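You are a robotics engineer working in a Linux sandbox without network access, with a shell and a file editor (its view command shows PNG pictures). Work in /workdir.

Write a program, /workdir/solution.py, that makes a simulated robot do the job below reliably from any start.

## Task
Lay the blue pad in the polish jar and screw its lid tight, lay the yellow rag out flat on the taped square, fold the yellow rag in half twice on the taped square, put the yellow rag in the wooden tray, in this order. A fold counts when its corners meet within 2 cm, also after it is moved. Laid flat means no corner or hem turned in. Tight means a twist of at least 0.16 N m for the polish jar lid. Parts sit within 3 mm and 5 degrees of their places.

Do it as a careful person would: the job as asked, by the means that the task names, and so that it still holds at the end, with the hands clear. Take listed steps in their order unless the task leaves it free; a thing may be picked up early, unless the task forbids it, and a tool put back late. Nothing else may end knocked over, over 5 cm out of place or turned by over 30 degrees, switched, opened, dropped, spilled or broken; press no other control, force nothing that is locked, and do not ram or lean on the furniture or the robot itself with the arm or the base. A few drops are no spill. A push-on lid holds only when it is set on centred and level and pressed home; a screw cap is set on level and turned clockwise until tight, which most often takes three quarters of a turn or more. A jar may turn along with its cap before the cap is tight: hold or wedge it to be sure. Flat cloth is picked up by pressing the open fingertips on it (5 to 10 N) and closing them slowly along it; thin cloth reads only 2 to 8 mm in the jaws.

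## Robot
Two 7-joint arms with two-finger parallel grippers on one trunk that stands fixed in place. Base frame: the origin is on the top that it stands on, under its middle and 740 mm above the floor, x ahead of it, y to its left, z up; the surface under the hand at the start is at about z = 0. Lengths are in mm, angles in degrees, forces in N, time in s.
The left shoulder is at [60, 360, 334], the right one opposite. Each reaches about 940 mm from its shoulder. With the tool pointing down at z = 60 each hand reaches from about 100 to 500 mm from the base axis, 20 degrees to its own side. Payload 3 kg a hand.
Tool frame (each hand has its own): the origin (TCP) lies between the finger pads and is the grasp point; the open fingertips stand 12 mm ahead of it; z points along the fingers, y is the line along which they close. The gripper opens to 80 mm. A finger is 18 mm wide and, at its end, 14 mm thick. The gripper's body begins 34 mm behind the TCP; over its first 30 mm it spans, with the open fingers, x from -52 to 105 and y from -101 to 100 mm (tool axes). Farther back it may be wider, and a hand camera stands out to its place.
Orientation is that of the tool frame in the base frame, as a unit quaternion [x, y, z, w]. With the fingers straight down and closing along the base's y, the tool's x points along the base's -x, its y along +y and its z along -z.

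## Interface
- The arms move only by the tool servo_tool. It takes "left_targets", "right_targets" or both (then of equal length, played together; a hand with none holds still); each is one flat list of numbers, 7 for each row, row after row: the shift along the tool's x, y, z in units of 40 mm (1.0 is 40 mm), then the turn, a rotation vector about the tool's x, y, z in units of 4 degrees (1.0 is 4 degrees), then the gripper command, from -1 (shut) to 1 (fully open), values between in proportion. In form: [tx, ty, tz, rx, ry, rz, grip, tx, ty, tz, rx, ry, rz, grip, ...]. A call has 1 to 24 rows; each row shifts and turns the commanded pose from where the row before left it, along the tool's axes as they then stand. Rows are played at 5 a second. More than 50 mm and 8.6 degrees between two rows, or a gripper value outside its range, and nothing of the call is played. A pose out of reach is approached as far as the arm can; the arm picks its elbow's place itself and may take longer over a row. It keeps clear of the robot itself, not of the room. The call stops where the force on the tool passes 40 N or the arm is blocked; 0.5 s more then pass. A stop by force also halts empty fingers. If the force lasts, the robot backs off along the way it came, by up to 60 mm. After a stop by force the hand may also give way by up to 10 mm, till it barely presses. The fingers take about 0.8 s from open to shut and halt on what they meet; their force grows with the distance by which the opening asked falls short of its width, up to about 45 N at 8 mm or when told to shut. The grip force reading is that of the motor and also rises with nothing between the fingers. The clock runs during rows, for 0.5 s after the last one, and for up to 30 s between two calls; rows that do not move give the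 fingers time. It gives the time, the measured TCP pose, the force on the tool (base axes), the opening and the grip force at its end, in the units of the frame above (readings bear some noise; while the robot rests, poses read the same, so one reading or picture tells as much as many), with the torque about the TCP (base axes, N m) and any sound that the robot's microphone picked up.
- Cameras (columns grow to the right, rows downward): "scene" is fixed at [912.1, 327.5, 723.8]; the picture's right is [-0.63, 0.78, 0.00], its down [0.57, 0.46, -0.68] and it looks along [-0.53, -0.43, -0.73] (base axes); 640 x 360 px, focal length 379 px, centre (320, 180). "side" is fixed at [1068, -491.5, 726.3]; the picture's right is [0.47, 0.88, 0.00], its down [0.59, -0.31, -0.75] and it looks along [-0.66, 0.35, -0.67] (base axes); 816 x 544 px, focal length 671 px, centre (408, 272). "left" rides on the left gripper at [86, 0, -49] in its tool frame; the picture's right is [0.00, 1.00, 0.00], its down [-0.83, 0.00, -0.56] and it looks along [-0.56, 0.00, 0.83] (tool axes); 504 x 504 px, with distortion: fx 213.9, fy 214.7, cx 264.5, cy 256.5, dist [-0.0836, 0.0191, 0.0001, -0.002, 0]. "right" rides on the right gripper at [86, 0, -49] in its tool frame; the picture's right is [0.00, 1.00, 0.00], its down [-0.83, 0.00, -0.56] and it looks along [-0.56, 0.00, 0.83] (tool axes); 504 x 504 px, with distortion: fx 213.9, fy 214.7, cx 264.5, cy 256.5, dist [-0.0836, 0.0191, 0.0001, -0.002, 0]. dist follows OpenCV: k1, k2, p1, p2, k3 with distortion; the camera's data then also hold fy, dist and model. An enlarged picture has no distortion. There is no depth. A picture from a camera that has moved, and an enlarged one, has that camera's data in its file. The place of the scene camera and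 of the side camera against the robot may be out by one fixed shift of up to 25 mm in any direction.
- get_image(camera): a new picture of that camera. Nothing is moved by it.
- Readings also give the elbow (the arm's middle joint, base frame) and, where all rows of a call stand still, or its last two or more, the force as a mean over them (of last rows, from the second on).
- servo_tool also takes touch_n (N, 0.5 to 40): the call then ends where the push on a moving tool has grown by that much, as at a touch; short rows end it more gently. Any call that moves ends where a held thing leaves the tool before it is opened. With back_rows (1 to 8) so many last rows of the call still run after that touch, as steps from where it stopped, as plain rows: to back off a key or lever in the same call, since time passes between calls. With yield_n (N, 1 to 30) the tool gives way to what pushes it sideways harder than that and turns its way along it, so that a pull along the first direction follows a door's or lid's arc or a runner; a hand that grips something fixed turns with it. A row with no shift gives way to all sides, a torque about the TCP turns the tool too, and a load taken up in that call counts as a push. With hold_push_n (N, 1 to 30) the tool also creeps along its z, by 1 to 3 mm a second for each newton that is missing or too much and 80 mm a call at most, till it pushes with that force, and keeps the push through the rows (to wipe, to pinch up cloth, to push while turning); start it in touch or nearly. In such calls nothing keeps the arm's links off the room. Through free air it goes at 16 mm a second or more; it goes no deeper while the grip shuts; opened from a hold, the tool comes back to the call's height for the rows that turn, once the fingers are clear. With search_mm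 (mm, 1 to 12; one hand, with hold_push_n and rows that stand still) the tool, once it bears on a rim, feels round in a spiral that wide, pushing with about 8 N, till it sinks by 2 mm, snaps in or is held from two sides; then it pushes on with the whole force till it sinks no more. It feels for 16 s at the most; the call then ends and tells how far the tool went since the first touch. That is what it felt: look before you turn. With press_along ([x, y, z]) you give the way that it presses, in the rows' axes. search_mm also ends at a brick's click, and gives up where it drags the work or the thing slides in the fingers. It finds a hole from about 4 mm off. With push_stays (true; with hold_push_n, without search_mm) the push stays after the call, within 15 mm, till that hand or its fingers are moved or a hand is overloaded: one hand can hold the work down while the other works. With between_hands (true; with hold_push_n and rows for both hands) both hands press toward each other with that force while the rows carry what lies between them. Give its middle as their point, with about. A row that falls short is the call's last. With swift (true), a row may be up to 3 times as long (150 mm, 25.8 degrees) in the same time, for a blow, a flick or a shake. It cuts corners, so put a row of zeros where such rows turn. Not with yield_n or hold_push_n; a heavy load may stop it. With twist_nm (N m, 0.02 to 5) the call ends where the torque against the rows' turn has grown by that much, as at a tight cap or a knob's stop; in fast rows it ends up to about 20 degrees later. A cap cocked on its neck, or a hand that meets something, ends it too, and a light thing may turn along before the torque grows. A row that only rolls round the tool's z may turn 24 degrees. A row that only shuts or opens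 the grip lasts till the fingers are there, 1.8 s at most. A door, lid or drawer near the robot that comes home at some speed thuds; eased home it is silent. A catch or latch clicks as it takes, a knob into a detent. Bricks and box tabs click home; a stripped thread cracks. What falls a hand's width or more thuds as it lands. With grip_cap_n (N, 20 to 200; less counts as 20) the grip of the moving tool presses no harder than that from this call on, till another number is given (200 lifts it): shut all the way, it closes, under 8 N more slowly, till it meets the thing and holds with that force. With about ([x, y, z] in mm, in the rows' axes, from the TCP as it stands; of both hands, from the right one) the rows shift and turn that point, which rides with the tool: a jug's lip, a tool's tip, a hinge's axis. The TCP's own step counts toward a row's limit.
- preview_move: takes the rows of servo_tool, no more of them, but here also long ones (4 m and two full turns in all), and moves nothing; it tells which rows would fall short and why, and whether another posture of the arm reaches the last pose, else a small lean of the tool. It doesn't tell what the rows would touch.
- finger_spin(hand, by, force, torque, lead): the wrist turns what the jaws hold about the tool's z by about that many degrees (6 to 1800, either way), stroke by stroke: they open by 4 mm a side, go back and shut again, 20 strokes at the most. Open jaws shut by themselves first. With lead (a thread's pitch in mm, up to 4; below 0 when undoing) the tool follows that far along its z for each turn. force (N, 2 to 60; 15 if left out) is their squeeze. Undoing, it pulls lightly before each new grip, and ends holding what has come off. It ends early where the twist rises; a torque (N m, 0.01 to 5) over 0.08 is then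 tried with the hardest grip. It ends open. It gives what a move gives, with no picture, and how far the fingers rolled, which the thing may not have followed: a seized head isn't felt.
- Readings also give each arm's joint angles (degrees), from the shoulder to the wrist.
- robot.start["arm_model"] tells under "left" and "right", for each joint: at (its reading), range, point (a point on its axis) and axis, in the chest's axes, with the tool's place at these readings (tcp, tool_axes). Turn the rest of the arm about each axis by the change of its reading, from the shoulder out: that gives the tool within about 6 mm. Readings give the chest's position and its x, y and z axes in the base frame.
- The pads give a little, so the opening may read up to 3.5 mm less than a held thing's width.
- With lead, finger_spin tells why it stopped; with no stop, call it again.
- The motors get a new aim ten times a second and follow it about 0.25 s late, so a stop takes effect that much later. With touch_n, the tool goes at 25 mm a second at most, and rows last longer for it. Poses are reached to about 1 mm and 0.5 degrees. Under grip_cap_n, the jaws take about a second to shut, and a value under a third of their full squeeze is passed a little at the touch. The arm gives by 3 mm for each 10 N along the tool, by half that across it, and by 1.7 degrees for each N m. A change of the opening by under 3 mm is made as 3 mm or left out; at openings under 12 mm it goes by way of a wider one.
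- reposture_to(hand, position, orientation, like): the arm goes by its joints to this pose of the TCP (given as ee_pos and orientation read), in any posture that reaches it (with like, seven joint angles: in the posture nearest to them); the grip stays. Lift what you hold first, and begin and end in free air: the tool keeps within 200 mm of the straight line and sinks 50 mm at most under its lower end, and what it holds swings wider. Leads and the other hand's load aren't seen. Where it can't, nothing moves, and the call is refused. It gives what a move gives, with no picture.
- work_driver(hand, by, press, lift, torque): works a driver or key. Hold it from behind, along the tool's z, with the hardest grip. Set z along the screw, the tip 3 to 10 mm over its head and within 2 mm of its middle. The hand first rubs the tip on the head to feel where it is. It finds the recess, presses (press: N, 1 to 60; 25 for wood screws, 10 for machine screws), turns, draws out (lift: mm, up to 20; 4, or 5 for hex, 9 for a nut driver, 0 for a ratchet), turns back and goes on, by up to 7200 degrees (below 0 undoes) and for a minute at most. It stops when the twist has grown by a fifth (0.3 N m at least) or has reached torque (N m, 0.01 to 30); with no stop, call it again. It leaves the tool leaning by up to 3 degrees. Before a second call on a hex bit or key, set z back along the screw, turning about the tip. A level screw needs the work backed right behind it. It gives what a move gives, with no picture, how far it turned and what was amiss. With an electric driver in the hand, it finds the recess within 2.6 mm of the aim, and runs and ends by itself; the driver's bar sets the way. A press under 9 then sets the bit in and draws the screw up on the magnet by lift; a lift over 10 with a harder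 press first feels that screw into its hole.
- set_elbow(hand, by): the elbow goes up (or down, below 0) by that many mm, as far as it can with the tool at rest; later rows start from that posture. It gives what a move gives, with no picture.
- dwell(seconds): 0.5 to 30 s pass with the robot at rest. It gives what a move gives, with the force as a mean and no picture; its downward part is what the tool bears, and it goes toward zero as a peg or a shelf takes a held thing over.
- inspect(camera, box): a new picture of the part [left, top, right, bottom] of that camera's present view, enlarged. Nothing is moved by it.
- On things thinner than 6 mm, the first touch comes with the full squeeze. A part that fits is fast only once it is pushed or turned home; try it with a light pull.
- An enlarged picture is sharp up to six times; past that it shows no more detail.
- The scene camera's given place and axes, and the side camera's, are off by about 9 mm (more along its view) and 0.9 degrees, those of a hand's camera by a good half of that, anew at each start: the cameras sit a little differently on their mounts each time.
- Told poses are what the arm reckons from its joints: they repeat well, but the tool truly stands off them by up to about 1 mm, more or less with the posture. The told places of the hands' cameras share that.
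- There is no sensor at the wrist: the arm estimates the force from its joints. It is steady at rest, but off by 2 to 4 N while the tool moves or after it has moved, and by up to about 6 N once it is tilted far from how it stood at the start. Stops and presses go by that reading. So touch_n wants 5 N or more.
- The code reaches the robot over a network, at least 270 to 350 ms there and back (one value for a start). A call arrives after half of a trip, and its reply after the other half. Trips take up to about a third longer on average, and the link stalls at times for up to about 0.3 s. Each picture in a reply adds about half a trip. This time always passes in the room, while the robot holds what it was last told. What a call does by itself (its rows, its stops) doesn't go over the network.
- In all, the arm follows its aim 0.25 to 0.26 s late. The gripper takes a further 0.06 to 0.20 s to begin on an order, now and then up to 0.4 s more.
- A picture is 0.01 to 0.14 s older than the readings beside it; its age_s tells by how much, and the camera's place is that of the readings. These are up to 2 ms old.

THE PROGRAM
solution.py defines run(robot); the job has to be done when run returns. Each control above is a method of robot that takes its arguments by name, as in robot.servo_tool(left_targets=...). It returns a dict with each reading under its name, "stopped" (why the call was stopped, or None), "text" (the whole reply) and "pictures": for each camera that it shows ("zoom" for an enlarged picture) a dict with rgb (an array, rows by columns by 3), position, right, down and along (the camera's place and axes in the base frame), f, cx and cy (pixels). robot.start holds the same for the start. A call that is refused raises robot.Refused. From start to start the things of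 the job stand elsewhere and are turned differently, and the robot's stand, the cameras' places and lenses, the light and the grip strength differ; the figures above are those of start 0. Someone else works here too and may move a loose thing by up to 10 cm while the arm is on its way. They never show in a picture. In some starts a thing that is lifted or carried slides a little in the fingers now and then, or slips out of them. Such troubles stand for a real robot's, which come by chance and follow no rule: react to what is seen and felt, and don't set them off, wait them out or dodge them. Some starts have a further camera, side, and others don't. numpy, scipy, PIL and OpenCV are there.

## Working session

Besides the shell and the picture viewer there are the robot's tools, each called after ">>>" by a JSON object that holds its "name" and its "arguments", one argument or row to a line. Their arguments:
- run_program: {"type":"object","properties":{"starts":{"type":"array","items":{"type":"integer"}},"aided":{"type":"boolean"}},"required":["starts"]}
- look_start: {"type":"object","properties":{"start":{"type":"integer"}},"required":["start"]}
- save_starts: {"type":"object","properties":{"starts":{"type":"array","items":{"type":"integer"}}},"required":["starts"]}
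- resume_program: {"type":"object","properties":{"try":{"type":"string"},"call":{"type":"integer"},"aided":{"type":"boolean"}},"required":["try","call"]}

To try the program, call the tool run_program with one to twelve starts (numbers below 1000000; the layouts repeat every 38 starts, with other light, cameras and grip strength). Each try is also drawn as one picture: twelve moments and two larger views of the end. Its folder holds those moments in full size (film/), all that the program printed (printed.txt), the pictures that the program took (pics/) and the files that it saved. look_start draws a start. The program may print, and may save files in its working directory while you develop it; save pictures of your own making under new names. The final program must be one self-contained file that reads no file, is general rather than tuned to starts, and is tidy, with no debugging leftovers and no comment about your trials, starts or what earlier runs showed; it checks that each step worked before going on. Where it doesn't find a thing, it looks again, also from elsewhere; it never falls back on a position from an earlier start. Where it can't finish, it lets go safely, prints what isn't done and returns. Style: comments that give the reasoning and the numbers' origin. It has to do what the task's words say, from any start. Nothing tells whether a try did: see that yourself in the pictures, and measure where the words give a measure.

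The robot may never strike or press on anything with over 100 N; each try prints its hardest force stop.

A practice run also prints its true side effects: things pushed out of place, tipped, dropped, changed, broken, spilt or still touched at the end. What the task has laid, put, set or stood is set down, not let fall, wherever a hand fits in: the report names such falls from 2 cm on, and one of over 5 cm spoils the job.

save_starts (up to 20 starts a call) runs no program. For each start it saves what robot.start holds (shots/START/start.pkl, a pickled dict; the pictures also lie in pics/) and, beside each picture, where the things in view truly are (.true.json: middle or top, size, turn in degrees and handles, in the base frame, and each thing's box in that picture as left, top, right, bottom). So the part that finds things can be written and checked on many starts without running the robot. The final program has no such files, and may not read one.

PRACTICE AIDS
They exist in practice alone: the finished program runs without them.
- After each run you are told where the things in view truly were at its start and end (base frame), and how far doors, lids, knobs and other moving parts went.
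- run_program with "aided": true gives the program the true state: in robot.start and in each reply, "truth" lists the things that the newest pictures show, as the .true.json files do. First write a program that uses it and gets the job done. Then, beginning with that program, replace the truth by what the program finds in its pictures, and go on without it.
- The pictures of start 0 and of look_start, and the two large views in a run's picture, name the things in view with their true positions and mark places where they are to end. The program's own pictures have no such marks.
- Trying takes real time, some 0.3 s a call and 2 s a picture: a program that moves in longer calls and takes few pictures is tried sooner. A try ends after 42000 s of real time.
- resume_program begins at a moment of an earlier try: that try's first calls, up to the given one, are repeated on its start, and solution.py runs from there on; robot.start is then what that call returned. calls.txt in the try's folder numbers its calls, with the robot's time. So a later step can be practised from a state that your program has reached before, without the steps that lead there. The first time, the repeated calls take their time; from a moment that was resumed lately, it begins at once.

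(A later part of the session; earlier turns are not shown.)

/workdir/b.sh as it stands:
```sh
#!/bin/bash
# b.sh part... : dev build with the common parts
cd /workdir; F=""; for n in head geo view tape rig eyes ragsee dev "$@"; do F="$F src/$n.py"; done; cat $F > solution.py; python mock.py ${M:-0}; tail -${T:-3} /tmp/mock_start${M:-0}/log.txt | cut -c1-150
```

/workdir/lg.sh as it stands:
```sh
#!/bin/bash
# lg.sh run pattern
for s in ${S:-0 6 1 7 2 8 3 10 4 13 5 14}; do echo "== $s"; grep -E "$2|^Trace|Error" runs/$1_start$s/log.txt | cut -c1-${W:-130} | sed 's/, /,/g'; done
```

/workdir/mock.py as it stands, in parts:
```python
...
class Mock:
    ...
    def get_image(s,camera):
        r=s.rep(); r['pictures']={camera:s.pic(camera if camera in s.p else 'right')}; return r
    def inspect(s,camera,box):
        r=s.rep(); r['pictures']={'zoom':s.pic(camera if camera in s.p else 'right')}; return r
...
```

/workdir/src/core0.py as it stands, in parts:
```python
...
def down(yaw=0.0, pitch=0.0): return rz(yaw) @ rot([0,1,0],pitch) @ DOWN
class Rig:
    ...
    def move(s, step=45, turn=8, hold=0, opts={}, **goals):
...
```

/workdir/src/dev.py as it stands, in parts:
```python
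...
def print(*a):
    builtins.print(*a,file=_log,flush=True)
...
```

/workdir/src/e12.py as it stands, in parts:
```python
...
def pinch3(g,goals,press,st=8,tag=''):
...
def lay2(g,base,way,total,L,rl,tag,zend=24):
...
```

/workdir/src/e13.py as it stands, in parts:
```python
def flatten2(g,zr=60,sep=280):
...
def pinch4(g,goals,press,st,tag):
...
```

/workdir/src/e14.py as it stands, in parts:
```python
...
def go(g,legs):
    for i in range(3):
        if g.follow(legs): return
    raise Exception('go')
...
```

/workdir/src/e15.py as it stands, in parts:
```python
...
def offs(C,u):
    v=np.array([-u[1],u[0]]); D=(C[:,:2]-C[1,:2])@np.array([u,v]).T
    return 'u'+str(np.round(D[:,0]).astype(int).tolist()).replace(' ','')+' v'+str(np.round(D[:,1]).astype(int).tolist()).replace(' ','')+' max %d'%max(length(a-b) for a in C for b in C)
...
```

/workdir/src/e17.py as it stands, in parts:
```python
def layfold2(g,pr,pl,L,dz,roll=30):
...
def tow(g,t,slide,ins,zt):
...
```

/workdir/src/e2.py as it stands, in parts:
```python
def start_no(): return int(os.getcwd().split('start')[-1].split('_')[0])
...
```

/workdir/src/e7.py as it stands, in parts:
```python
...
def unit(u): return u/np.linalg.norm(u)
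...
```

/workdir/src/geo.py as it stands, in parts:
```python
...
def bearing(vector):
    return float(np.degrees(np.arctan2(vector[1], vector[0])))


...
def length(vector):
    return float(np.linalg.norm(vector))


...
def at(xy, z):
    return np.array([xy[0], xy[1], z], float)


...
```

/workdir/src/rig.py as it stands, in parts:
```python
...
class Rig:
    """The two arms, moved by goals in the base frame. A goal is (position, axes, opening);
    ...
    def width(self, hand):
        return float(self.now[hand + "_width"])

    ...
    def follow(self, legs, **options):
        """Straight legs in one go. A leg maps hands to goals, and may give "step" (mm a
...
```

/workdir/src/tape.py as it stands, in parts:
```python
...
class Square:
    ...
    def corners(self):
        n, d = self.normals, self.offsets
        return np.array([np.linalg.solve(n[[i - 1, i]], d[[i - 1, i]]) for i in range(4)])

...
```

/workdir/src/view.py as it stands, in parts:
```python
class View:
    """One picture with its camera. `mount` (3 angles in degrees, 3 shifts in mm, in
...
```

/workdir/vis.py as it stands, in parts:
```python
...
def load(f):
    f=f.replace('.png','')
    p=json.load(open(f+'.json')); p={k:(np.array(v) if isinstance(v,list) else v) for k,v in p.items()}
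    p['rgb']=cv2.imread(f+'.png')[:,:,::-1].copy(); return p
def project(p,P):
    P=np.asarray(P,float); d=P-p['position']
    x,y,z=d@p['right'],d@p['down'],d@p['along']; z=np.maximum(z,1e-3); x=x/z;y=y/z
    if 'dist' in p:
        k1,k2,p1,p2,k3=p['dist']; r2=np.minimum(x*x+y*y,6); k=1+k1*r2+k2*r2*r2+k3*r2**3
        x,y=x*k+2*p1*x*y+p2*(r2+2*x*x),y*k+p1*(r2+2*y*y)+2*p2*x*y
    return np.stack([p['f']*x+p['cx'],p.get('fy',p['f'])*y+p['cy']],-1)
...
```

```bash
cd /workdir; cat > src/e18.py <<'E'
def foldB(g,C,w1,sh=0,roll=0):
    C=C[:,:2]; n=(C[2]+C[3])/2; f=(C[0]+C[1])/2; u=unit(f-n); v=np.array([-u[1],u[0]]); a=bearing(u); n=n+14*u+sh*v; f=f-14*u+sh*v
    pinch4(g,{'left':(n,a,0,w1,None),'right':(f,a+180,0,w1,None)},6,8,'P1')
    hf=length(f-n)/2; m=np.array([480,-90.])
    g.follow([dict(right=(at(f,200),),left=(at(n,200),),step=25),dict(right=(at([480+hf,-140],200),down(180)),left=(at([480-hf,-140],200),down(0)),step=25)])
    return lay2(g,{'right':(m+[hf,0],down(180),0),'left':(m-[hf,0],down(0),0)},np.array([0,1.]),230,173,roll,'F1',22)
def fold2e(g,C,inset,bias,d0=8,d1=30,wg=44,wc=42,h=30,zc=25,hi=14):
    u=unit(C[0]+C[1]-C[2]-C[3]); v=np.array([-u[1],u[0]]); a=bearing(v); mid=C.mean(0)+u*bias
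    cre=mid+v*(165.5-inset); hem=mid+v*(hi+3.5)
    print('  F1',offs(at2(C),u))
    go(g,[dict(right=(at(hem-v*60,130),down(a),wg),left=(at(cre+v*60,130),down(a+180),wc))]); g.move(right=(at(hem,85),),left=(at(cre,60),))
    P=pinch3(g,{'left':(cre,a+180,0,wc,None)},5,8,'PC')
    q=length(cre-hem); pl=P['left'][0]; back=q-np.sqrt(q*q-(h*.8)**2); out=['wc%.1f'%g.width('left')]
    def rep(tag):
        K=corners(g); out.append('%s %d/%d f%d n%d sk%d'%(tag,376-length(K[0]-K[3]),372-length(K[1]-K[2]),(K[1]-K[0])[:2]@u,(K[3]-K[2])[:2]@u,(K[2]+K[3]-K[0]-K[1])[:2]@v/2)); return K
    both=lambda d,z,w=None,**k:dict(left=(pl+at(v*d,h),),right=(at(hem+v*(back+d),z),None,w),**k)
    g.follow([both(0,85,step=8),both(d0,85,step=8,rest=1)]); K=rep('seed'); d=d0+d1
    g.follow([both(d0,zc,step=15),both(d,zc,step=6,rest=1)]); rep('guide')
    g.follow([both(d+2*(i+1),zc,w) for i,w in enumerate((32,20,0))]+[dict(right=(None,),rest=3)]); d+=6
    rep('w%.1f'%g.width('right')); print('  G',' | '.join(out))
    dz=-12
    pr=at(hem+v*(d+back*.2),55+dz); pl=at(pl[:2]+v*d,55)
    g.follow([dict(right=(pr,),left=(pl,),step=10,rest=1)])
    return layfold2(g,pr,pl,167,dz)
def at2(C): return np.column_stack([C[:,:2],np.zeros(len(C))])
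def campose(p,hgt,yaw,pitch):
    R=down(yaw,pitch); a=R@np.array([-.559,0,.829]); return np.asarray(p,float)-a*hgt/-a[2]-R@np.array([86,0,-49.]),R
def jarpics(g):
    T={t['name']:t for t in g.robot.start['truth']}
    g.move(left=(*campose([540,160,0],330,0,30),80)); g.robot.get_image(camera='left')
    for n,z in (('polish jar',110),('blue polish pad',100),('polish jar lid',100)):
        c=np.array(T[n]['centre'],float); g.move(left=(at(c,z),down(-90)))
        V=View(g.robot.get_image(camera='left')['pictures']['left']); p=V.project(c); r=55*214/length(c-V.pos)
        g.robot.inspect(camera='left',box=[int(x) for x in np.clip([p[0]-r,p[1]-r,p[0]+r,p[1]+r],0,503)])
E
cat > src/m24.py <<'E'
def main(robot):
    g=Rig(robot); s=start_no()
    k=[0,1,2,3,4,5,6,7,8,10,13,14].index(s); V=k%3; inset=(9,13)[k//3%2]; ins=(40,48)[k//6]; zt=(70,100)[k%2]
    print('VAR',V,'inset',inset,'ins',ins,'zt',zt)
    jarpics(g)
    C=foldB(g,flatten2(g),40,*[(0,0),(0,30),(-4,0)][V])[:,:2]
    if max(length(C[0]-C[1]),length(C[2]-C[3]))>30: return
    t=fold2e(g,C,inset,-2.5)
    if np.ptp(np.array(t['own_corners'])[:,:2],axis=0).max()<70 or 'mock' in os.getcwd(): tow(g,t,0,ins,zt)
E
python - <<'E'
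import json
print(json.dumps(json.load(open('/workdir/shots/13/pics/000_scene.true.json')))[:3000])
E
./b.sh e10 e12 e13 e14 e15 e17 e18 m24
```

```text
{"time_s": 0.0, "things": [{"name": "polish jar", "centre": [629.0, 94.0, 33.0], "size": [52.0, 52.0, 51.0], "yaw": 82.0, "tilt": 21, "foot_top_z": [-2.0, 68.0], "box": [436, 146, 459, 173]}, {"name": "blue polish pad", "centre": [534.0, 183.0, 20.0], "size": [34.0, 33.0, 16.0], "yaw": 163.0, "tilt": 0, "foot_top_z": [12.0, 28.0], "box": [421, 126, 434, 138]}, {"name": "polish jar lid", "centre": [662.0, 181.0, 14.0], "size": [54.0, 54.0, 14.0], "yaw": -101.0, "tilt": 16, "foot_top_z": [-2.0, 31.0], "box": [462, 142, 483, 161]}, {"name": "yellow rag", "centre": [472.0, -135.0, 19.0], "corners": [[549.0, -74.0, 19.0], [348.0, -94.0, 1.0], [334.0, -226.0, 2.0], [575.0, -198.0, 15.0]], "top_z": 62.0, "own_corners": [[579.0, -167.0, 1.0], [546.0, -86.0, 1.0], [496.0, -42.0, 24.0], [334.0, -226.0, 2.0]], "lies_open": 0.29, "box": [272, 163, 384, 228]}, {"name": "taped square", "top": [480.0, -140.0, 0.0], "size": [416.0, 408.0], "yaw": 90.0}, {"name": "wooden tray", "top": [498.0, -505.0, 6.0], "size": [224.0, 224.0], "yaw": 80.0}, {"name": "polish board", "centre": [534.0, 183.0, 6.0], "size": [230.0, 80.0, 12.0], "yaw": 163.0, "tilt": 0, "foot_top_z": [0.0, 12.0], "box": [386, 111, 465, 160]}, {"name": "wooden tray", "centre": [498.0, -505.0, 20.0], "size": [240.0, 240.0, 40.0], "yaw": 80.0, "tilt": 0, "foot_top_z": [0.0, 40.0], "box": [146, 233, 335, 360]}]}
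mock ok 63 calls 107 s
  P3 w 3.0 u[-1,0,-352,-353] v[-5,0,74,69] max 360
  wall [[660,-200,1],[660,-195,1],[300,-195,1],[300,-200,1]] top 62.0 [5, 5, 360, 360, 360, 360]
  TRAY u[5,0,44,49] v[1,0,-357,-357] max 360 [[-316,77]] [1.0, 1.0, 1.0, 1.0]
```

>>> {"name": "run_program", "arguments": {
  "starts": [0,1,2,3,4,5,6,7,8,10,13,14],
  "aided": true
}}

```text
start 0: the program ran to its end; ended at 98 s after 41 calls; force stops 0; side effects: none; picture: runs/033_start0/film.png
truly, at the start (base frame, mm): polish jar middle [467.0, 188.0, 38.0], turned 161.0 degrees; blue polish pad middle [542.0, 163.0, 20.0], turned 161.0 degrees; polish jar lid middle [649.0, 168.0, 16.0], turned 90.0 degrees; yellow rag middle [472.0, -135.0, 19.0], its own corners [[579.0, -167.0, 1.0], [546.0, -86.0, 1.0], [496.0, -42.0, 24.0], [334.0, -226.0, 2.0]], 29% lying open; taped square top [480.0, -140.0, 0.0], turned 90.0 degrees; wooden tray top [545.0, -499.0, 6.0], turned 83.0 degrees; polish board middle [542.0, 163.0, 6.0], turned 161.0 degrees; wooden tray middle [545.0, -499.0, 20.0], turned 83.0 degrees
truly, at the end (base frame, mm): polish jar middle [467.0, 188.0, 38.0], turned 161.0 degrees; blue polish pad middle [542.0, 163.0, 20.0], turned 161.0 degrees; polish jar lid middle [649.0, 168.0, 16.0], turned 90.0 degrees; yellow rag middle [491.0, -158.0, 4.0], its own corners [[672.0, -222.0, 5.0], [676.0, -248.0, 1.0], [302.0, -253.0, 5.0], [301.0, -188.0, 7.0]], 54% lying open; taped square top [480.0, -140.0, 0.0], turned 90.0 degrees; wooden tray top [545.0, -499.0, 6.0], turned 83.0 degrees; polish board middle [542.0, 163.0, 6.0], turned 161.0 degrees; wooden tray middle [545.0, -499.0, 20.0], turned 83.0 degrees

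start 1: the program ran to its end; ended at 128 s after 63 calls; force stops 0; side effects: none; picture: runs/033_start1/film.png
truly, at the start (base frame, mm): polish jar middle [427.0, 193.0, 38.0], turned 164.0 degrees; blue polish pad middle [635.0, 179.0, 15.0], turned 50.0 degrees; polish jar lid middle [605.0, 108.0, 15.0], turned 114.0 degrees; yellow rag middle [472.0, -135.0, 19.0], its own corners [[579.0, -167.0, 1.0], [546.0, -86.0, 1.0], [496.0, -42.0, 24.0], [334.0, -226.0, 2.0]], 29% lying open; taped square top [480.0, -140.0, 0.0], turned 90.0 degrees; wooden tray top [479.0, -508.0, 6.0], turned 102.0 degrees; polish board middle [504.0, 171.0, 6.0], turned 164.0 degrees; wooden tray middle [479.0, -508.0, 20.0], turned 102.0 degrees
truly, at the end (base frame, mm): polish jar middle [427.0, 193.0, 38.0], turned 164.0 degrees; blue polish pad middle [635.0, 179.0, 15.0], turned 50.0 degrees; polish jar lid middle [605.0, 108.0, 15.0], turned 114.0 degrees; yellow rag middle [490.0, -532.0, 13.0], its own corners [[412.0, -450.0, 7.0], [422.0, -452.0, 9.0], [393.0, -457.0, 7.0], [392.0, -456.0, 16.0]], 25% lying open; taped square top [480.0, -140.0, 0.0], turned 90.0 degrees; wooden tray top [479.0, -508.0, 6.0], turned 102.0 degrees; polish board middle [504.0, 171.0, 6.0], turned 164.0 degrees; wooden tray middle [479.0, -508.0, 20.0], turned 102.0 degrees

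start 2: the program ran to its end; ended at 99 s after 44 calls; force stops 1, the hardest at 40 N; side effects: none; picture: runs/033_start2/film.png
truly, at the start (base frame, mm): polish jar middle [461.0, 175.0, 38.0], turned 174.0 degrees; blue polish pad middle [541.0, 166.0, 20.0], turned 174.0 degrees; polish jar lid middle [622.0, 178.0, 19.0], turned -51.0 degrees; yellow rag middle [472.0, -135.0, 19.0], its own corners [[579.0, -167.0, 1.0], [546.0, -86.0, 1.0], [496.0, -42.0, 24.0], [334.0, -226.0, 2.0]], 29% lying open; taped square top [480.0, -140.0, 0.0], turned 90.0 degrees; wooden tray top [473.0, -491.0, 6.0], turned 90.0 degrees; polish board middle [541.0, 166.0, 6.0], turned 174.0 degrees; wooden tray middle [473.0, -491.0, 20.0], turned 90.0 degrees
truly, at the end (base frame, mm): polish jar middle [461.0, 175.0, 38.0], turned 174.0 degrees; blue polish pad middle [541.0, 166.0, 20.0], turned 174.0 degrees; polish jar lid middle [622.0, 178.0, 19.0], turned -51.0 degrees; yellow rag middle [401.0, -190.0, 12.0], its own corners [[551.0, -317.0, 1.0], [448.0, -52.0, 1.0], [262.0, -232.0, 11.0], [255.0, -236.0, 11.0]], 43% lying open; taped square top [480.0, -140.0, 0.0], turned 90.0 degrees; wooden tray top [473.0, -491.0, 6.0], turned 90.0 degrees; polish board middle [541.0, 166.0, 6.0], turned 174.0 degrees

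start 3: the program ran to its end; ended at 129 s after 61 calls; force stops 9, the hardest at 40 N; side effects: none; picture: runs/033_start3/film.png
truly, at the start (base frame, mm): polish jar middle [451.0, 167.0, 38.0], turned 174.0 degrees; blue polish pad middle [530.0, 159.0, 20.0], turned 174.0 degrees; polish jar lid middle [632.0, 188.0, 16.0], turned -35.0 degrees; yellow rag middle [472.0, -135.0, 19.0], its own corners [[579.0, -167.0, 1.0], [546.0, -86.0, 1.0], [496.0, -42.0, 24.0], [334.0, -226.0, 2.0]], 29% lying open; taped square top [480.0, -140.0, 0.0], turned 90.0 degrees; wooden tray top [524.0, -503.0, 6.0], turned 92.0 degrees; polish board middle [530.0, 159.0, 6.0], turned 174.0 degrees; wooden tray middle [524.0, -503.0, 20.0], turned 92.0 degrees
truly, at the end (base frame, mm): polish jar middle [451.0, 167.0, 38.0], turned 174.0 degrees; blue polish pad middle [530.0, 159.0, 20.0], turned 174.0 degrees; polish jar lid middle [632.0, 188.0, 16.0], turned -35.0 degrees; yellow rag middle [558.0, -184.0, 11.0], its own corners [[728.0, -206.0, 1.0], [671.0, -227.0, 1.0], [506.0, -37.0, 1.0], [412.0, -313.0, 1.0]], 47% lying open; taped square top [480.0, -140.0, 0.0], turned 90.0 degrees; wooden tray top [524.0, -503.0, 6.0], turned 92.0 degrees; polish board middle [530.0, 159.0, 6.0], turned 174.0 degrees; wooden tray middle [524.0, -503.0, 20.0], turned 92.0 degrees

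start 4: the program ran to its end; ended at 98 s after 44 calls; force stops 1, the hardest at 40 N; side effects: none; picture: runs/033_start4/film.png
truly, at the start (base frame, mm): polish jar middle [424.0, 187.0, 38.0], turned 173.0 degrees; blue polish pad middle [504.0, 177.0, 20.0], turned 173.0 degrees; polish jar lid middle [605.0, 199.0, 17.0], turned -16.0 degrees; yellow rag middle [472.0, -135.0, 19.0], its own corners [[579.0, -167.0, 1.0], [546.0, -86.0, 1.0], [496.0, -42.0, 24.0], [334.0, -226.0, 2.0]], 29% lying open; taped square top [480.0, -140.0, 0.0], turned 90.0 degrees; wooden tray top [534.0, -507.0, 6.0], turned 85.0 degrees; polish board middle [504.0, 177.0, 6.0], turned 173.0 degrees; wooden tray middle [534.0, -507.0, 20.0], turned 85.0 degrees
truly, at the end (base frame, mm): polish jar middle [424.0, 187.0, 38.0], turned 173.0 degrees; blue polish pad middle [504.0, 177.0, 20.0], turned 173.0 degrees; polish jar lid middle [605.0, 199.0, 17.0], turned -16.0 degrees; yellow rag middle [562.0, -195.0, 11.0], its own corners [[733.0, -207.0, 1.0], [671.0, -235.0, 3.0], [533.0, -58.0, 1.0], [413.0, -318.0, 1.0]], 45% lying open; taped square top [480.0, -140.0, 0.0], turned 90.0 degrees; wooden tray top [534.0, -507.0, 6.0], turned 85.0 degrees; polish board middle [504.0, 177.0, 6.0], turned 173.0 degrees

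start 5: the program ran to its end; ended at 121 s after 44 calls; force stops 1, the hardest at 40 N; side effects: none; picture: runs/033_start5/film.png
truly, at the start (base frame, mm): polish jar middle [460.0, 180.0, 38.0], turned 164.0 degrees; blue polish pad middle [537.0, 157.0, 20.0], turned 164.0 degrees; polish jar lid middle [650.0, 158.0, 15.0], turned -65.0 degrees; yellow rag middle [472.0, -135.0, 19.0], its own corners [[579.0, -167.0, 1.0], [546.0, -86.0, 1.0], [496.0, -42.0, 24.0], [334.0, -226.0, 2.0]], 29% lying open; taped square top [480.0, -140.0, 0.0], turned 90.0 degrees; wooden tray top [474.0, -490.0, 6.0], turned 93.0 degrees; polish board middle [537.0, 157.0, 6.0], turned 164.0 degrees; wooden tray middle [474.0, -490.0, 20.0], turned 93.0 degrees
truly, at the end (base frame, mm): polish jar middle [460.0, 180.0, 38.0], turned 164.0 degrees; blue polish pad middle [537.0, 157.0, 20.0], turned 164.0 degrees; polish jar lid middle [650.0, 158.0, 15.0], turned -65.0 degrees; yellow rag middle [488.0, -161.0, 3.0], its own corners [[696.0, -218.0, 1.0], [649.0, -253.0, 1.0], [278.0, -206.0, 4.0], [322.0, -256.0, 2.0]], 55% lying open; taped square top [480.0, -140.0, 0.0], turned 90.0 degrees; wooden tray top [474.0, -490.0, 6.0], turned 93.0 degrees; polish board middle [537.0, 157.0, 6.0], turned 164.0 degrees; wooden tray middle [474.0, -490.0, 20.0], turned 93.0 degrees

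start 6: the program ran to its end; ended at 156 s after 67 calls; force stops 1, the hardest at 40 N; side effects: none; picture: runs/033_start6/film.png
truly, at the start (base frame, mm): polish jar middle [465.0, 148.0, 38.0], turned -163.0 degrees; blue polish pad middle [541.0, 171.0, 20.0], turned -163.0 degrees; polish jar lid middle [646.0, 196.0, 19.0], turned 62.0 degrees; yellow rag middle [472.0, -135.0, 19.0], its own corners [[579.0, -167.0, 1.0], [546.0, -86.0, 1.0], [496.0, -42.0, 24.0], [334.0, -226.0, 2.0]], 29% lying open; taped square top [480.0, -140.0, 0.0], turned 90.0 degrees; wooden tray top [526.0, -499.0, 6.0], turned 98.0 degrees; polish board middle [541.0, 171.0, 6.0], turned -163.0 degrees; wooden tray middle [526.0, -499.0, 20.0], turned 98.0 degrees
truly, at the end (base frame, mm): polish jar middle [465.0, 148.0, 38.0], turned -163.0 degrees; blue polish pad middle [541.0, 171.0, 20.0], turned -163.0 degrees; polish jar lid middle [646.0, 196.0, 19.0], turned 62.0 degrees; yellow rag middle [522.0, -498.0, 10.0], its own corners [[427.0, -428.0, 7.0], [439.0, -422.0, 9.0], [427.0, -421.0, 12.0], [432.0, -422.0, 13.0]], 26% lying open; taped square top [480.0, -140.0, 0.0], turned 90.0 degrees; wooden tray top [526.0, -499.0, 6.0], turned 98.0 degrees; polish board middle [541.0, 171.0, 6.0], turned -163.0 degrees; wooden tray middle [526.0, -499.0, 20.0], turned 98.0 degrees

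start 7: the program ran to its end; ended at 133 s after 56 calls; force stops 1, the hardest at 40 N; side effects: none; picture: runs/033_start7/film.png
truly, at the start (base frame, mm): polish jar middle [433.0, 179.0, 38.0], turned 180.0 degrees; blue polish pad middle [513.0, 178.0, 20.0], turned 180.0 degrees; polish jar lid middle [633.0, 178.0, 18.0], turned -163.0 degrees; yellow rag middle [472.0, -135.0, 19.0], its own corners [[579.0, -167.0, 1.0], [546.0, -86.0, 1.0], [496.0, -42.0, 24.0], [334.0, -226.0, 2.0]], 29% lying open; taped square top [480.0, -140.0, 0.0], turned 90.0 degrees; wooden tray top [570.0, -493.0, 6.0], turned 87.0 degrees; polish board middle [513.0, 178.0, 6.0], turned 180.0 degrees; wooden tray middle [570.0, -493.0, 20.0], turned 87.0 degrees
truly, at the end (base frame, mm): polish jar middle [433.0, 179.0, 38.0], turned 180.0 degrees; blue polish pad middle [513.0, 178.0, 20.0], turned 180.0 degrees; polish jar lid middle [633.0, 178.0, 18.0], turned -163.0 degrees; yellow rag middle [483.0, -165.0, 2.0], its own corners [[671.0, -243.0, 3.0], [663.0, -238.0, 1.0], [294.0, -237.0, 1.0], [295.0, -241.0, 5.0]], 51% lying open; taped square top [480.0, -140.0, 0.0], turned 90.0 degrees; wooden tray top [570.0, -493.0, 6.0], turned 87.0 degrees; polish board middle [513.0, 178.0, 6.0], turned 180.0 degrees; wooden tray middle [570.0, -493.0, 20.0], turned 87.0 degrees

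start 8: the program ran to its end; ended at 111 s after 50 calls; force stops 0; side effects: none; picture: runs/033_start8/film.png
truly, at the start (base frame, mm): polish jar middle [427.0, 191.0, 38.0], turned 173.0 degrees; blue polish pad middle [506.0, 181.0, 20.0], turned 173.0 degrees; polish jar lid middle [618.0, 124.0, 14.0], turned 142.0 degrees; yellow rag middle [472.0, -135.0, 19.0], its own corners [[579.0, -167.0, 1.0], [546.0, -86.0, 1.0], [496.0, -42.0, 24.0], [334.0, -226.0, 2.0]], 29% lying open; taped square top [480.0, -140.0, 0.0], turned 90.0 degrees; wooden tray top [561.0, -490.0, 6.0], turned 86.0 degrees; polish board middle [506.0, 181.0, 6.0], turned 173.0 degrees; wooden tray middle [561.0, -490.0, 20.0], turned 86.0 degrees
truly, at the end (base frame, mm): polish jar middle [427.0, 191.0, 38.0], turned 173.0 degrees; blue polish pad middle [506.0, 181.0, 20.0], turned 173.0 degrees; polish jar lid middle [618.0, 124.0, 14.0], turned 142.0 degrees; yellow rag middle [485.0, -166.0, 3.0], its own corners [[678.0, -221.0, 5.0], [663.0, -222.0, 1.0], [292.0, -219.0, 1.0], [301.0, -223.0, 7.0]], 49% lying open; taped square top [480.0, -140.0, 0.0], turned 90.0 degrees; wooden tray top [561.0, -490.0, 6.0], turned 86.0 degrees; polish board middle [506.0, 181.0, 6.0], turned 173.0 degrees; wooden tray middle [561.0, -490.0, 20.0], turned 86.0 degrees

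start 10: the program ran to its end; ended at 129 s after 56 calls; force stops 1, the hardest at 40 N; side effects: none; picture: runs/033_start10/film.png
truly, at the start (base frame, mm): polish jar middle [503.0, 168.0, 38.0], turned -175.0 degrees; blue polish pad middle [583.0, 175.0, 20.0], turned -175.0 degrees; polish jar lid middle [662.0, 182.0, 19.0], turned -175.0 degrees; yellow rag middle [472.0, -135.0, 19.0], its own corners [[579.0, -167.0, 1.0], [546.0, -86.0, 1.0], [496.0, -42.0, 24.0], [334.0, -226.0, 2.0]], 29% lying open; taped square top [480.0, -140.0, 0.0], turned 90.0 degrees; wooden tray top [567.0, -492.0, 6.0], turned 91.0 degrees; polish board middle [583.0, 175.0, 6.0], turned -175.0 degrees; wooden tray middle [567.0, -492.0, 20.0], turned 91.0 degrees
truly, at the end (base frame, mm): polish jar middle [503.0, 168.0, 38.0], turned -175.0 degrees; blue polish pad middle [583.0, 175.0, 20.0], turned -175.0 degrees; polish jar lid middle [662.0, 182.0, 19.0], turned -175.0 degrees; yellow rag middle [485.0, -159.0, 2.0], its own corners [[673.0, -239.0, 2.0], [666.0, -231.0, 1.0], [295.0, -229.0, 1.0], [298.0, -233.0, 3.0]], 50% lying open; taped square top [480.0, -140.0, 0.0], turned 90.0 degrees; wooden tray top [567.0, -492.0, 6.0], turned 91.0 degrees; polish board middle [583.0, 175.0, 6.0], turned -175.0 degrees; wooden tray middle [567.0, -492.0, 20.0], turned 91.0 degrees

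start 13: the program ran to its end; ended at 117 s after 50 calls; force stops 0; side effects: none; picture: runs/033_start13/film.png
truly, at the start (base frame, mm): polish jar middle [629.0, 94.0, 33.0], turned 82.0 degrees; blue polish pad middle [534.0, 183.0, 20.0], turned 163.0 degrees; polish jar lid middle [662.0, 181.0, 14.0], turned -101.0 degrees; yellow rag middle [472.0, -135.0, 19.0], its own corners [[579.0, -167.0, 1.0], [546.0, -86.0, 1.0], [496.0, -42.0, 24.0], [334.0, -226.0, 2.0]], 29% lying open; taped square top [480.0, -140.0, 0.0], turned 90.0 degrees; wooden tray top [498.0, -505.0, 6.0], turned 80.0 degrees; polish board middle [534.0, 183.0, 6.0], turned 163.0 degrees; wooden tray middle [498.0, -505.0, 20.0], turned 80.0 degrees
truly, at the end (base frame, mm): polish jar middle [629.0, 94.0, 33.0], turned 82.0 degrees; blue polish pad middle [534.0, 183.0, 20.0], turned 163.0 degrees; polish jar lid middle [662.0, 181.0, 14.0], turned -101.0 degrees; yellow rag middle [486.0, -163.0, 2.0], its own corners [[674.0, -235.0, 3.0], [668.0, -232.0, 1.0], [297.0, -235.0, 1.0], [300.0, -236.0, 4.0]], 50% lying open; taped square top [480.0, -140.0, 0.0], turned 90.0 degrees; wooden tray top [498.0, -505.0, 6.0], turned 80.0 degrees; polish board middle [534.0, 183.0, 6.0], turned 163.0 degrees; wooden tray middle [498.0, -505.0, 20.0], turned 80.0 degrees

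start 14: the program ran to its end; ended at 78 s after 36 calls; force stops 1, the hardest at 40 N; side effects: none; picture: runs/033_start14/film.png
truly, at the start (base frame, mm): polish jar middle [446.0, 176.0, 38.0], turned 172.0 degrees; blue polish pad middle [526.0, 166.0, 20.0], turned 172.0 degrees; polish jar lid middle [610.0, 171.0, 19.0], turned 82.0 degrees; yellow rag middle [472.0, -135.0, 19.0], its own corners [[579.0, -167.0, 1.0], [546.0, -86.0, 1.0], [496.0, -42.0, 24.0], [334.0, -226.0, 2.0]], 29% lying open; taped square top [480.0, -140.0, 0.0], turned 90.0 degrees; wooden tray top [477.0, -493.0, 6.0], turned 93.0 degrees; polish board middle [526.0, 166.0, 6.0], turned 172.0 degrees; wooden tray middle [477.0, -493.0, 20.0], turned 93.0 degrees
truly, at the end (base frame, mm): polish jar middle [446.0, 176.0, 38.0], turned 172.0 degrees; blue polish pad middle [526.0, 166.0, 20.0], turned 172.0 degrees; polish jar lid middle [610.0, 171.0, 19.0], turned 82.0 degrees; yellow rag middle [481.0, -165.0, 3.0], its own corners [[681.0, -220.0, 1.0], [654.0, -252.0, 1.0], [281.0, -239.0, 6.0], [306.0, -242.0, 5.0]], 52% lying open; taped square top [480.0, -140.0, 0.0], turned 90.0 degrees; wooden tray top [477.0, -493.0, 6.0], turned 93.0 degrees; polish board middle [526.0, 166.0, 6.0], turned 172.0 degrees
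```

```bash
cd /workdir; S="0 1 2 3 4 5 6 7 8 10 13 14" W=135 ./lg.sh 033 "VAR|  F1|  G |hang z|  F2 |TRAY|cut"
```

```text
== 0
VAR 0 inset 9 ins 40 zt 70
== 1
VAR 1 inset 9 ins 40 zt 100
  F1 u[8,0,-371,-369] v[-5,0,-1,-4] max 379
  G wc1.6 | seed 17/16 f-5 n2 sk6 | guide 49/47 f-4 n2 sk13 | w4.4 89/86 f-2 n1 sk13
  hang z [36.0,35.0,32.0,38.0] y [-193.0,-188.0,-196.0,-196.0]
  F2 u[10,0,-6,-3] v[-13,0,-29,-31] max 32 top 37.0
  TRAY u[-4,0,-1,-2] v[-9,0,-29,-30] max 31 [[-67,-44]] [7.0,9.0,7.0,16.0]
== 2
VAR 2 inset 9 ins 40 zt 70
    cut 20 stopped in row 2 (right hand): the force on the tool passed its limit at 40 N (the readings are from after the
== 3
VAR 0 inset 13 ins 40 zt 100
    cut 21 stopped in row 3 (right hand): the force on the tool passed its limit at 40 N (the readings are from after the
    cut 26 stopped in row 1 (right hand): the force on the tool passed its limit at 40 N (the readings are from after the
    cut 33 stopped in row 3 (right hand): the force on the tool passed its limit at 40 N (the readings are from after the
    cut 39 stopped in row 8 (right hand): the force on the tool passed its limit at 40 N (the readings are from after the
    cut 43 stopped in row 7 (right hand): the force on the tool passed its limit at 40 N (the readings are from after the
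    cut 48 stopped in row 7 (right hand): the force on the tool passed its limit at 40 N (the readings are from after the
    cut 56 stopped in row 9 (right hand): the force on the tool passed its limit at 40 N (the readings are from after the
    cut 61 stopped in row 8 (right hand): the force on the tool passed its limit at 40 N (the readings are from after the
    cut 65 stopped in row 7 (right hand): the force on the tool passed its limit at 40 N (the readings are from after the
== 4
VAR 1 inset 13 ins 40 zt 70
    cut 22 stopped in row 5 (right hand): the force on the tool passed its limit at 40 N (the readings are from after the
== 5
VAR 2 inset 13 ins 40 zt 100
    cut 24 stopped in row 7 (right hand): the force on the tool passed its limit at 40 N (the readings are from after the
== 6
VAR 0 inset 9 ins 48 zt 70
    cut 29 stopped in row 3 (right hand): the force on the tool passed its limit at 40 N (the readings are from after the
  F1 u[7,0,-373,-368] v[-7,0,-1,-6] max 380
  G wc2.5 | seed 27/25 f-6 n4 sk-2 | guide 66/61 f-4 n5 sk-2 | w4.0 87/81 f-3 n5 sk-4
  hang z [41.0,35.0,30.0,41.0] y [-208.0,-197.0,-207.0,-210.0]
  F2 u[14,0,-7,-2] v[-17,0,-16,-15] max 22 top 23.0
  TRAY u[4,0,-3,-1] v[-13,0,-12,-7] max 13 [[-88,-75]] [7.0,9.0,12.0,13.0]
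== 7
VAR 1 inset 9 ins 48 zt 100
    cut 20 stopped in row 7 (right hand): the force on the tool passed its limit at 40 N (the readings are from after the
  F1 u[8,0,-371,-370] v[-6,0,-2,-5] max 379
  G wc0.0 | seed 0/2 f-7 n0 sk2 | guide 0/2 f-7 n0 sk2 | w0.0 0/2 f-7 n0 sk2
  hang z [3.0,1.0,1.0,5.0] y [-243.0,-238.0,-237.0,-241.0]
  F2 u[8,0,-369,-368] v[-5,0,1,-3] max 377 top 7.0
== 8
VAR 2 inset 9 ins 48 zt 70
  F1 u[15,0,-371,-362] v[1,0,3,-1] max 386
  G wc0.0 | seed -1/0 f-14 n9 sk0 | guide -1/0 f-14 n9 sk0 | w0.0 -1/0 f-14 n9 sk0
  hang z [5.0,1.0,1.0,7.0] y [-221.0,-222.0,-219.0,-223.0]
  F2 u[15,0,-371,-362] v[1,0,3,-1] max 386 top 20.0
== 10
VAR 0 inset 13 ins 48 zt 100
    cut 19 stopped in row 7 (right hand): the force on the tool passed its limit at 40 N (the readings are from after the
  F1 u[7,0,-374,-370] v[-8,0,-2,-7] max 381
  G wc0.0 | seed 0/0 f-6 n2 sk5 | guide 0/0 f-6 n2 sk5 | w0.0 0/0 f-6 n2 sk5
  hang z [2.0,1.0,1.0,3.0] y [-239.0,-231.0,-229.0,-233.0]
  F2 u[7,0,-371,-368] v[-8,0,2,-2] max 378 top 13.0
== 13
VAR 1 inset 13 ins 48 zt 70
  F1 u[7,0,-373,-370] v[-5,0,-2,-4] max 380
  G wc0.0 | seed 1/0 f-5 n2 sk2 | guide 1/0 f-5 n2 sk2 | w0.0 1/0 f-5 n2 sk2
  hang z [3.0,1.0,1.0,4.0] y [-235.0,-232.0,-235.0,-236.0]
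  F2 u[6,0,-371,-368] v[-3,0,-3,-4] max 377 top 14.0
== 14
VAR 2 inset 13 ins 48 zt 100
    cut 20 stopped in row 2 (right hand): the force on the tool passed its limit at 40 N (the readings are from after the
```

```bash
cd /workdir; for s in 0 2 4 5 14 7 10 13; do echo "== $s"; grep -v "^  G\|hang z\|  F2 \|laid" runs/033_start$s/log.txt | cut -c1-130 | sed 's/, /,/g'; done; echo; grep -h "PC" runs/032_start*/log.txt | paste - - 
```

```text
== 0
VAR 0 inset 9 ins 40 zt 70
   P0 down r z-0.8 F45.3 l z-0.1 F3.3
   P0 held r w2.4 l w5.0
FLAT [[666,-301,1],[637,29,1],[280,-6,17],[290,-301,3]] top 26.0 [331,296,376,359,486,479]
   P1 down l z-0.1 F2.8 r z0.5 F1.7
   P1 held l w0.0 r w0.0
   P1 down l z-0.2 F4.0 r z0.2 F0.3
   P1 held l w1.6 r w0.0
   P1 down l z-0.4 F7.9 r z-0.1 F3.4
   P1 held l w2.4 r w1.6
F1 hang [[672,-228,49],[668,-214,19],[305,-226,13],[302,-239,84]] top 212.0 [33,72,372,363,369,373]
 lay 94 l z22.7 F-1.0 w2.4 g45.1 r z25.0 F1.7 w1.6 g45.1  
F1 free [[672,-222,5],[676,-248,1],[302,-253,5],[301,-188,7]] top 23.0 [27,65,373,374,371,380]
== 2
VAR 2 inset 9 ins 40 zt 70
   P0 down r z-0.3 F3.7 l z-0.4 F4.6
    cut 20 stopped in row 2 (right hand): the force on the tool passed its limit at 40 N (the readings are from after the
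   STOP 20 l z14.2 F0.3 w44.1 g0.1 r z14.2 F0.9 w43.7 g0.1 row 2 (right hand): the force on the to 
   P0 down r z0.0 F-1.8 l z0.0 F4.7
   P0 held r w2.7 l w2.7
FLAT [[662,-338,1],[685,-9,1],[313,22,1],[289,-308,3]] top 6.0 [330,331,374,373,501,496]
   P1 down l z-0.2 F3.8 r z0.0 F1.7
   P1 held l w2.3 r w0.0
   P1 down r z-0.1 F1.4
   P1 held r w0.0
   P1 down r z-0.3 F5.1
   P1 held r w0.0
F1 hang [[550,-316,1],[501,-15,1],[288,-264,33],[267,-271,41]] top 195.0 [305,24,289,329,269,349]
 lay 95 l z22.8 F2.6 w2.3 g30.5 r z22.0 F-2.3 w0.0 g21.0  
F1 free [[551,-317,1],[448,-52,1],[262,-232,11],[255,-236,11]] top 54.0 [284,8,307,259,301,267]
== 4
VAR 1 inset 13 ins 40 zt 70
   P0 down r z-0.4 F5.5 l z-0.4 F4.7
    cut 22 stopped in row 5 (right hand): the force on the tool passed its limit at 40 N (the readings are from after the
   STOP 22 l z14.2 F1.0 w18.4 g0.1 r z14.0 F10.7 w17.3 g0.0 row 5 (right hand): the force on the to 
   P0 down r z0.0 F2.7 l z0.0 F1.4
   P0 held r w1.7 l w3.4
FLAT [[653,-318,1],[641,13,1],[288,-9,19],[287,-308,1]] top 29.0 [331,300,366,354,479,478]
   P1 down l z-1.5 F2.4 r z-0.1 F4.4
   P1 held l w0.0 r w2.4
   P1 down l z-1.8 F2.4
   P1 held l w0.0
   P1 down l z-1.8 F4.9
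   P1 held l w0.0
F1 hang [[674,-208,34],[656,-218,31],[467,-18,1],[420,-313,1]] top 196.0 [21,299,277,277,283,256]
 lay 93 l z30.8 F-0.1 w0.0 g30.9 r z30.9 F-1.6 w2.4 g43.6  
F1 free [[733,-207,1],[671,-235,3],[533,-58,1],[413,-318,1]] top 54.0 [68,286,339,224,249,271]
== 5
VAR 2 inset 13 ins 40 zt 100
   P0 down r z-0.6 F8.4 l z-0.1 F9.6
    cut 24 stopped in row 7 (right hand): the force on the tool passed its limit at 40 N (the readings are from after the
   STOP 24 l z14.9 F4.0 w3.1 g33.1 r z13.9 F7.1 w2.8 g7.7 row 7 (right hand): the force on the to 
   P0 down r z0.0 F1.0 l z0.2 F5.1
   P0 held r w3.1 l w3.4
FLAT [[645,-346,1],[666,-14,1],[302,12,3],[280,-300,1]] top 20.0 [333,313,368,365,496,480]
   P1 down l z-0.3 F9.1 r z-0.3 F3.8
   P1 held l w0.0 r w0.0
   P1 down l z-0.4 F12.0 r z-0.3 F4.5
   P1 held l w3.4 r w0.0
   P1 down l z0.0 F10.2 r z-0.4 F6.3
   P1 held l w4.5 r w2.8
F1 hang [[693,-247,51],[645,-218,15],[279,-247,68],[326,-256,17]] top 194.0 [67,70,369,371,414,321]
 lay 116 l z21.6 F3.4 w2.5 g33.5 r z22.4 F-1.3 w2.8 g8.8  
F1 free [[696,-218,1],[649,-253,1],[278,-206,4],[322,-256,2]] top 19.0 [59,67,376,374,418,327]
== 14
VAR 2 inset 13 ins 48 zt 100
   P0 down r z-0.6 F27.6 l z-0.5 F0.8
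    cut 20 stopped in row 2 (right hand): the force on the tool passed its limit at 40 N (the readings are from after the
   STOP 20 l z13.9 F-1.5 w44.0 g0.2 r z14.2 F1.9 w44.0 g0.2 row 2 (right hand): the force on the to 
   P0 down r z-0.3 F2.0 l z0.0 F0.0
   P0 held r w12.6 l w3.0
FLAT [[656,-326,1],[667,5,1],[302,30,7],[281,-302,1]] top 10.0 [331,333,376,366,502,493]
   P1 down l z-0.4 F4.3 r z0.2 F4.6
   P1 held l w2.2 r w1.9
F1 hang [[682,-238,56],[648,-218,17],[282,-233,33],[309,-238,29]] top 192.0 [55,28,374,367,401,340]
 lay 74 l z22.9 F-1.7 w2.2 g30.1 r z22.6 F0.5 w1.9 g29.2  
F1 free [[681,-220,1],[654,-252,1],[281,-239,6],[306,-242,5]] top 19.0 [42,25,376,373,400,348]
== 7
VAR 1 inset 9 ins 48 zt 100
    cut 20 stopped in row 7 (right hand): the force on the tool passed its limit at 40 N (the readings are from after the
   P0 down r z-0.2 F2.1 l z-0.5 F0.5
   STOP 20 l z13.8 F0.5 w60.1 g0.0 r z14.1 F2.1 w60.1 g0.1 row 7 (right hand): the force on the to 
   P0 down r z0.9 F0.5 l z0.2 F0.4
   P0 held r w0.0 l w3.6
   P0 down r z-0.2 F2.1
   P0 held r w2.4
FLAT [[672,-304,1],[649,28,1],[299,24,1],[295,-308,3]] top 16.0 [333,332,377,350,497,488]
   P1 down l z0.1 F3.7 r z-0.1 F2.5
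   P1 held l w2.7 r w2.7
F1 hang [[672,-242,31],[660,-213,34],[297,-216,30],[296,-236,28]] top 196.0 [32,20,376,363,376,365]
 lay 90 l z31.3 F-0.7 w2.7 g21.3 r z32.2 F-0.6 w2.7 g22.4  
F1 free [[672,-246,3],[664,-240,1],[293,-243,1],[294,-246,5]] top 10.0 [10,5,378,371,379,370]
  F1 u[8,0,-371,-370] v[-6,0,-2,-5] max 379
   PC down l z0.1 F1.3
   PC held l w0.0
== 10
VAR 0 inset 13 ins 48 zt 100
    cut 19 stopped in row 7 (right hand): the force on the tool passed its limit at 40 N (the readings are from after the
   P0 down r z-0.5 F4.1 l z0.0 F1.2
   STOP 19 l z14.3 F1.2 w60.1 g0.0 r z13.8 F4.1 w60.1 g0.1 row 7 (right hand): the force on the to 
   P0 down r z0.9 F0.2 l z0.1 F2.5
   P0 held r w0.0 l w3.1
   P0 down r z-0.4 F1.1
   P0 held r w2.8
FLAT [[666,-308,1],[649,24,1],[285,17,6],[293,-311,3]] top 10.0 [332,328,373,364,501,489]
   P1 down l z-0.2 F4.3 r z-0.1 F0.0
   P1 held l w2.5 r w2.5
F1 hang [[674,-240,32],[663,-214,35],[296,-223,29],[299,-241,29]] top 198.0 [28,18,375,367,378,365]
 lay 88 l z22.5 F0.5 w2.5 g24.4 r z24.6 F-0.6 w2.5 g24.0  
F1 free [[674,-241,2],[667,-233,1],[293,-236,1],[297,-241,3]] top 13.0 [11,7,377,374,381,370]
  F1 u[7,0,-374,-370] v[-8,0,-2,-7] max 381
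   PC down l z0.2 F4.4
   PC held l w0.0
== 13
VAR 1 inset 13 ins 48 zt 70
   P0 down r z-0.3 F2.4 l z-0.3 F3.2
   P0 held r w3.1 l w3.2
FLAT [[667,-306,1],[649,25,1],[289,13,18],[295,-310,3]] top 18.0 [331,323,372,361,495,487]
   P1 down l z-0.3 F5.7 r z-0.3 F4.4
   P1 held l w2.3 r w2.5
F1 hang [[674,-235,31],[662,-210,35],[297,-222,28],[300,-238,28]] top 197.0 [28,16,374,365,377,363]
 lay 74 l z31.2 F-0.5 w2.3 g24.5 r z32.0 F0.2 w2.5 g25.0  
F1 free [[675,-244,3],[668,-239,1],[295,-245,1],[298,-247,5]] top 13.0 [9,5,377,373,380,370]
  F1 u[7,0,-373,-370] v[-5,0,-2,-4] max 380
   PC down l z0.3 F3.8
   PC held l w0.0

   PC down l z0.1 F6.7	   PC held l w1.8
   PC down l z-0.1 F4.6	   PC held l w2.0
   PC down l z-0.1 F4.1	   PC held l w2.9
   PC down l z-0.5 F0.8	   PC held l w1.5
   PC down l z0.2 F6.6	   PC held l w1.6
   PC down l z0.3 F3.9	   PC held l w1.5
   PC down l z0.3 F4.8	   PC held l w4.1
   PC down l z0.3 F3.1	   PC held l w2.8
   PC down l z0.7 F7.9	   PC held l w1.9
   PC down l z-0.2 F3.2	   PC held l w2.0
   PC down l z-0.1 F3.9	   PC held l w2.5
```

```bash
cd /workdir; head -20 runs/033_start2/calls.txt | cut -c1-400; ls runs/033_start2 runs/033_start2/pics | head -60
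```

```text
1 1.7 s servo_tool
2 2.0 s get_image
3 5.6 s servo_tool
4 6.0 s get_image
5 6.5 s inspect
6 7.9 s servo_tool
7 8.2 s get_image
8 8.7 s inspect
9 10.1 s servo_tool
10 10.4 s get_image
11 10.9 s inspect
12 13.8 s servo_tool
13 16.3 s servo_tool
14 18.5 s servo_tool
15 20.4 s servo_tool
16 22.4 s servo_tool
17 24.6 s servo_tool
18 32.6 s servo_tool
19 34.1 s servo_tool
20 39.7 s servo_tool
runs/033_start2:
calls.txt
film
film.png
log.txt
pics
printed.txt
solution.py

runs/033_start2/pics:
000_left.json
000_left.png
000_right.json
000_right.png
000_scene.json
000_scene.png
000_side.json
000_side.png
002_left.json
002_left.png
005_left.json
005_left.png
006_zoom.json
006_zoom.png
008_left.json
008_left.png
009_zoom.json
009_zoom.png
011_left.json
011_left.png
012_zoom.json
012_zoom.png
033_zoom.json
033_zoom.png
053_zoom.json
053_zoom.png
056_zoom.json
056_zoom.png
058_zoom.json
058_zoom.png
```

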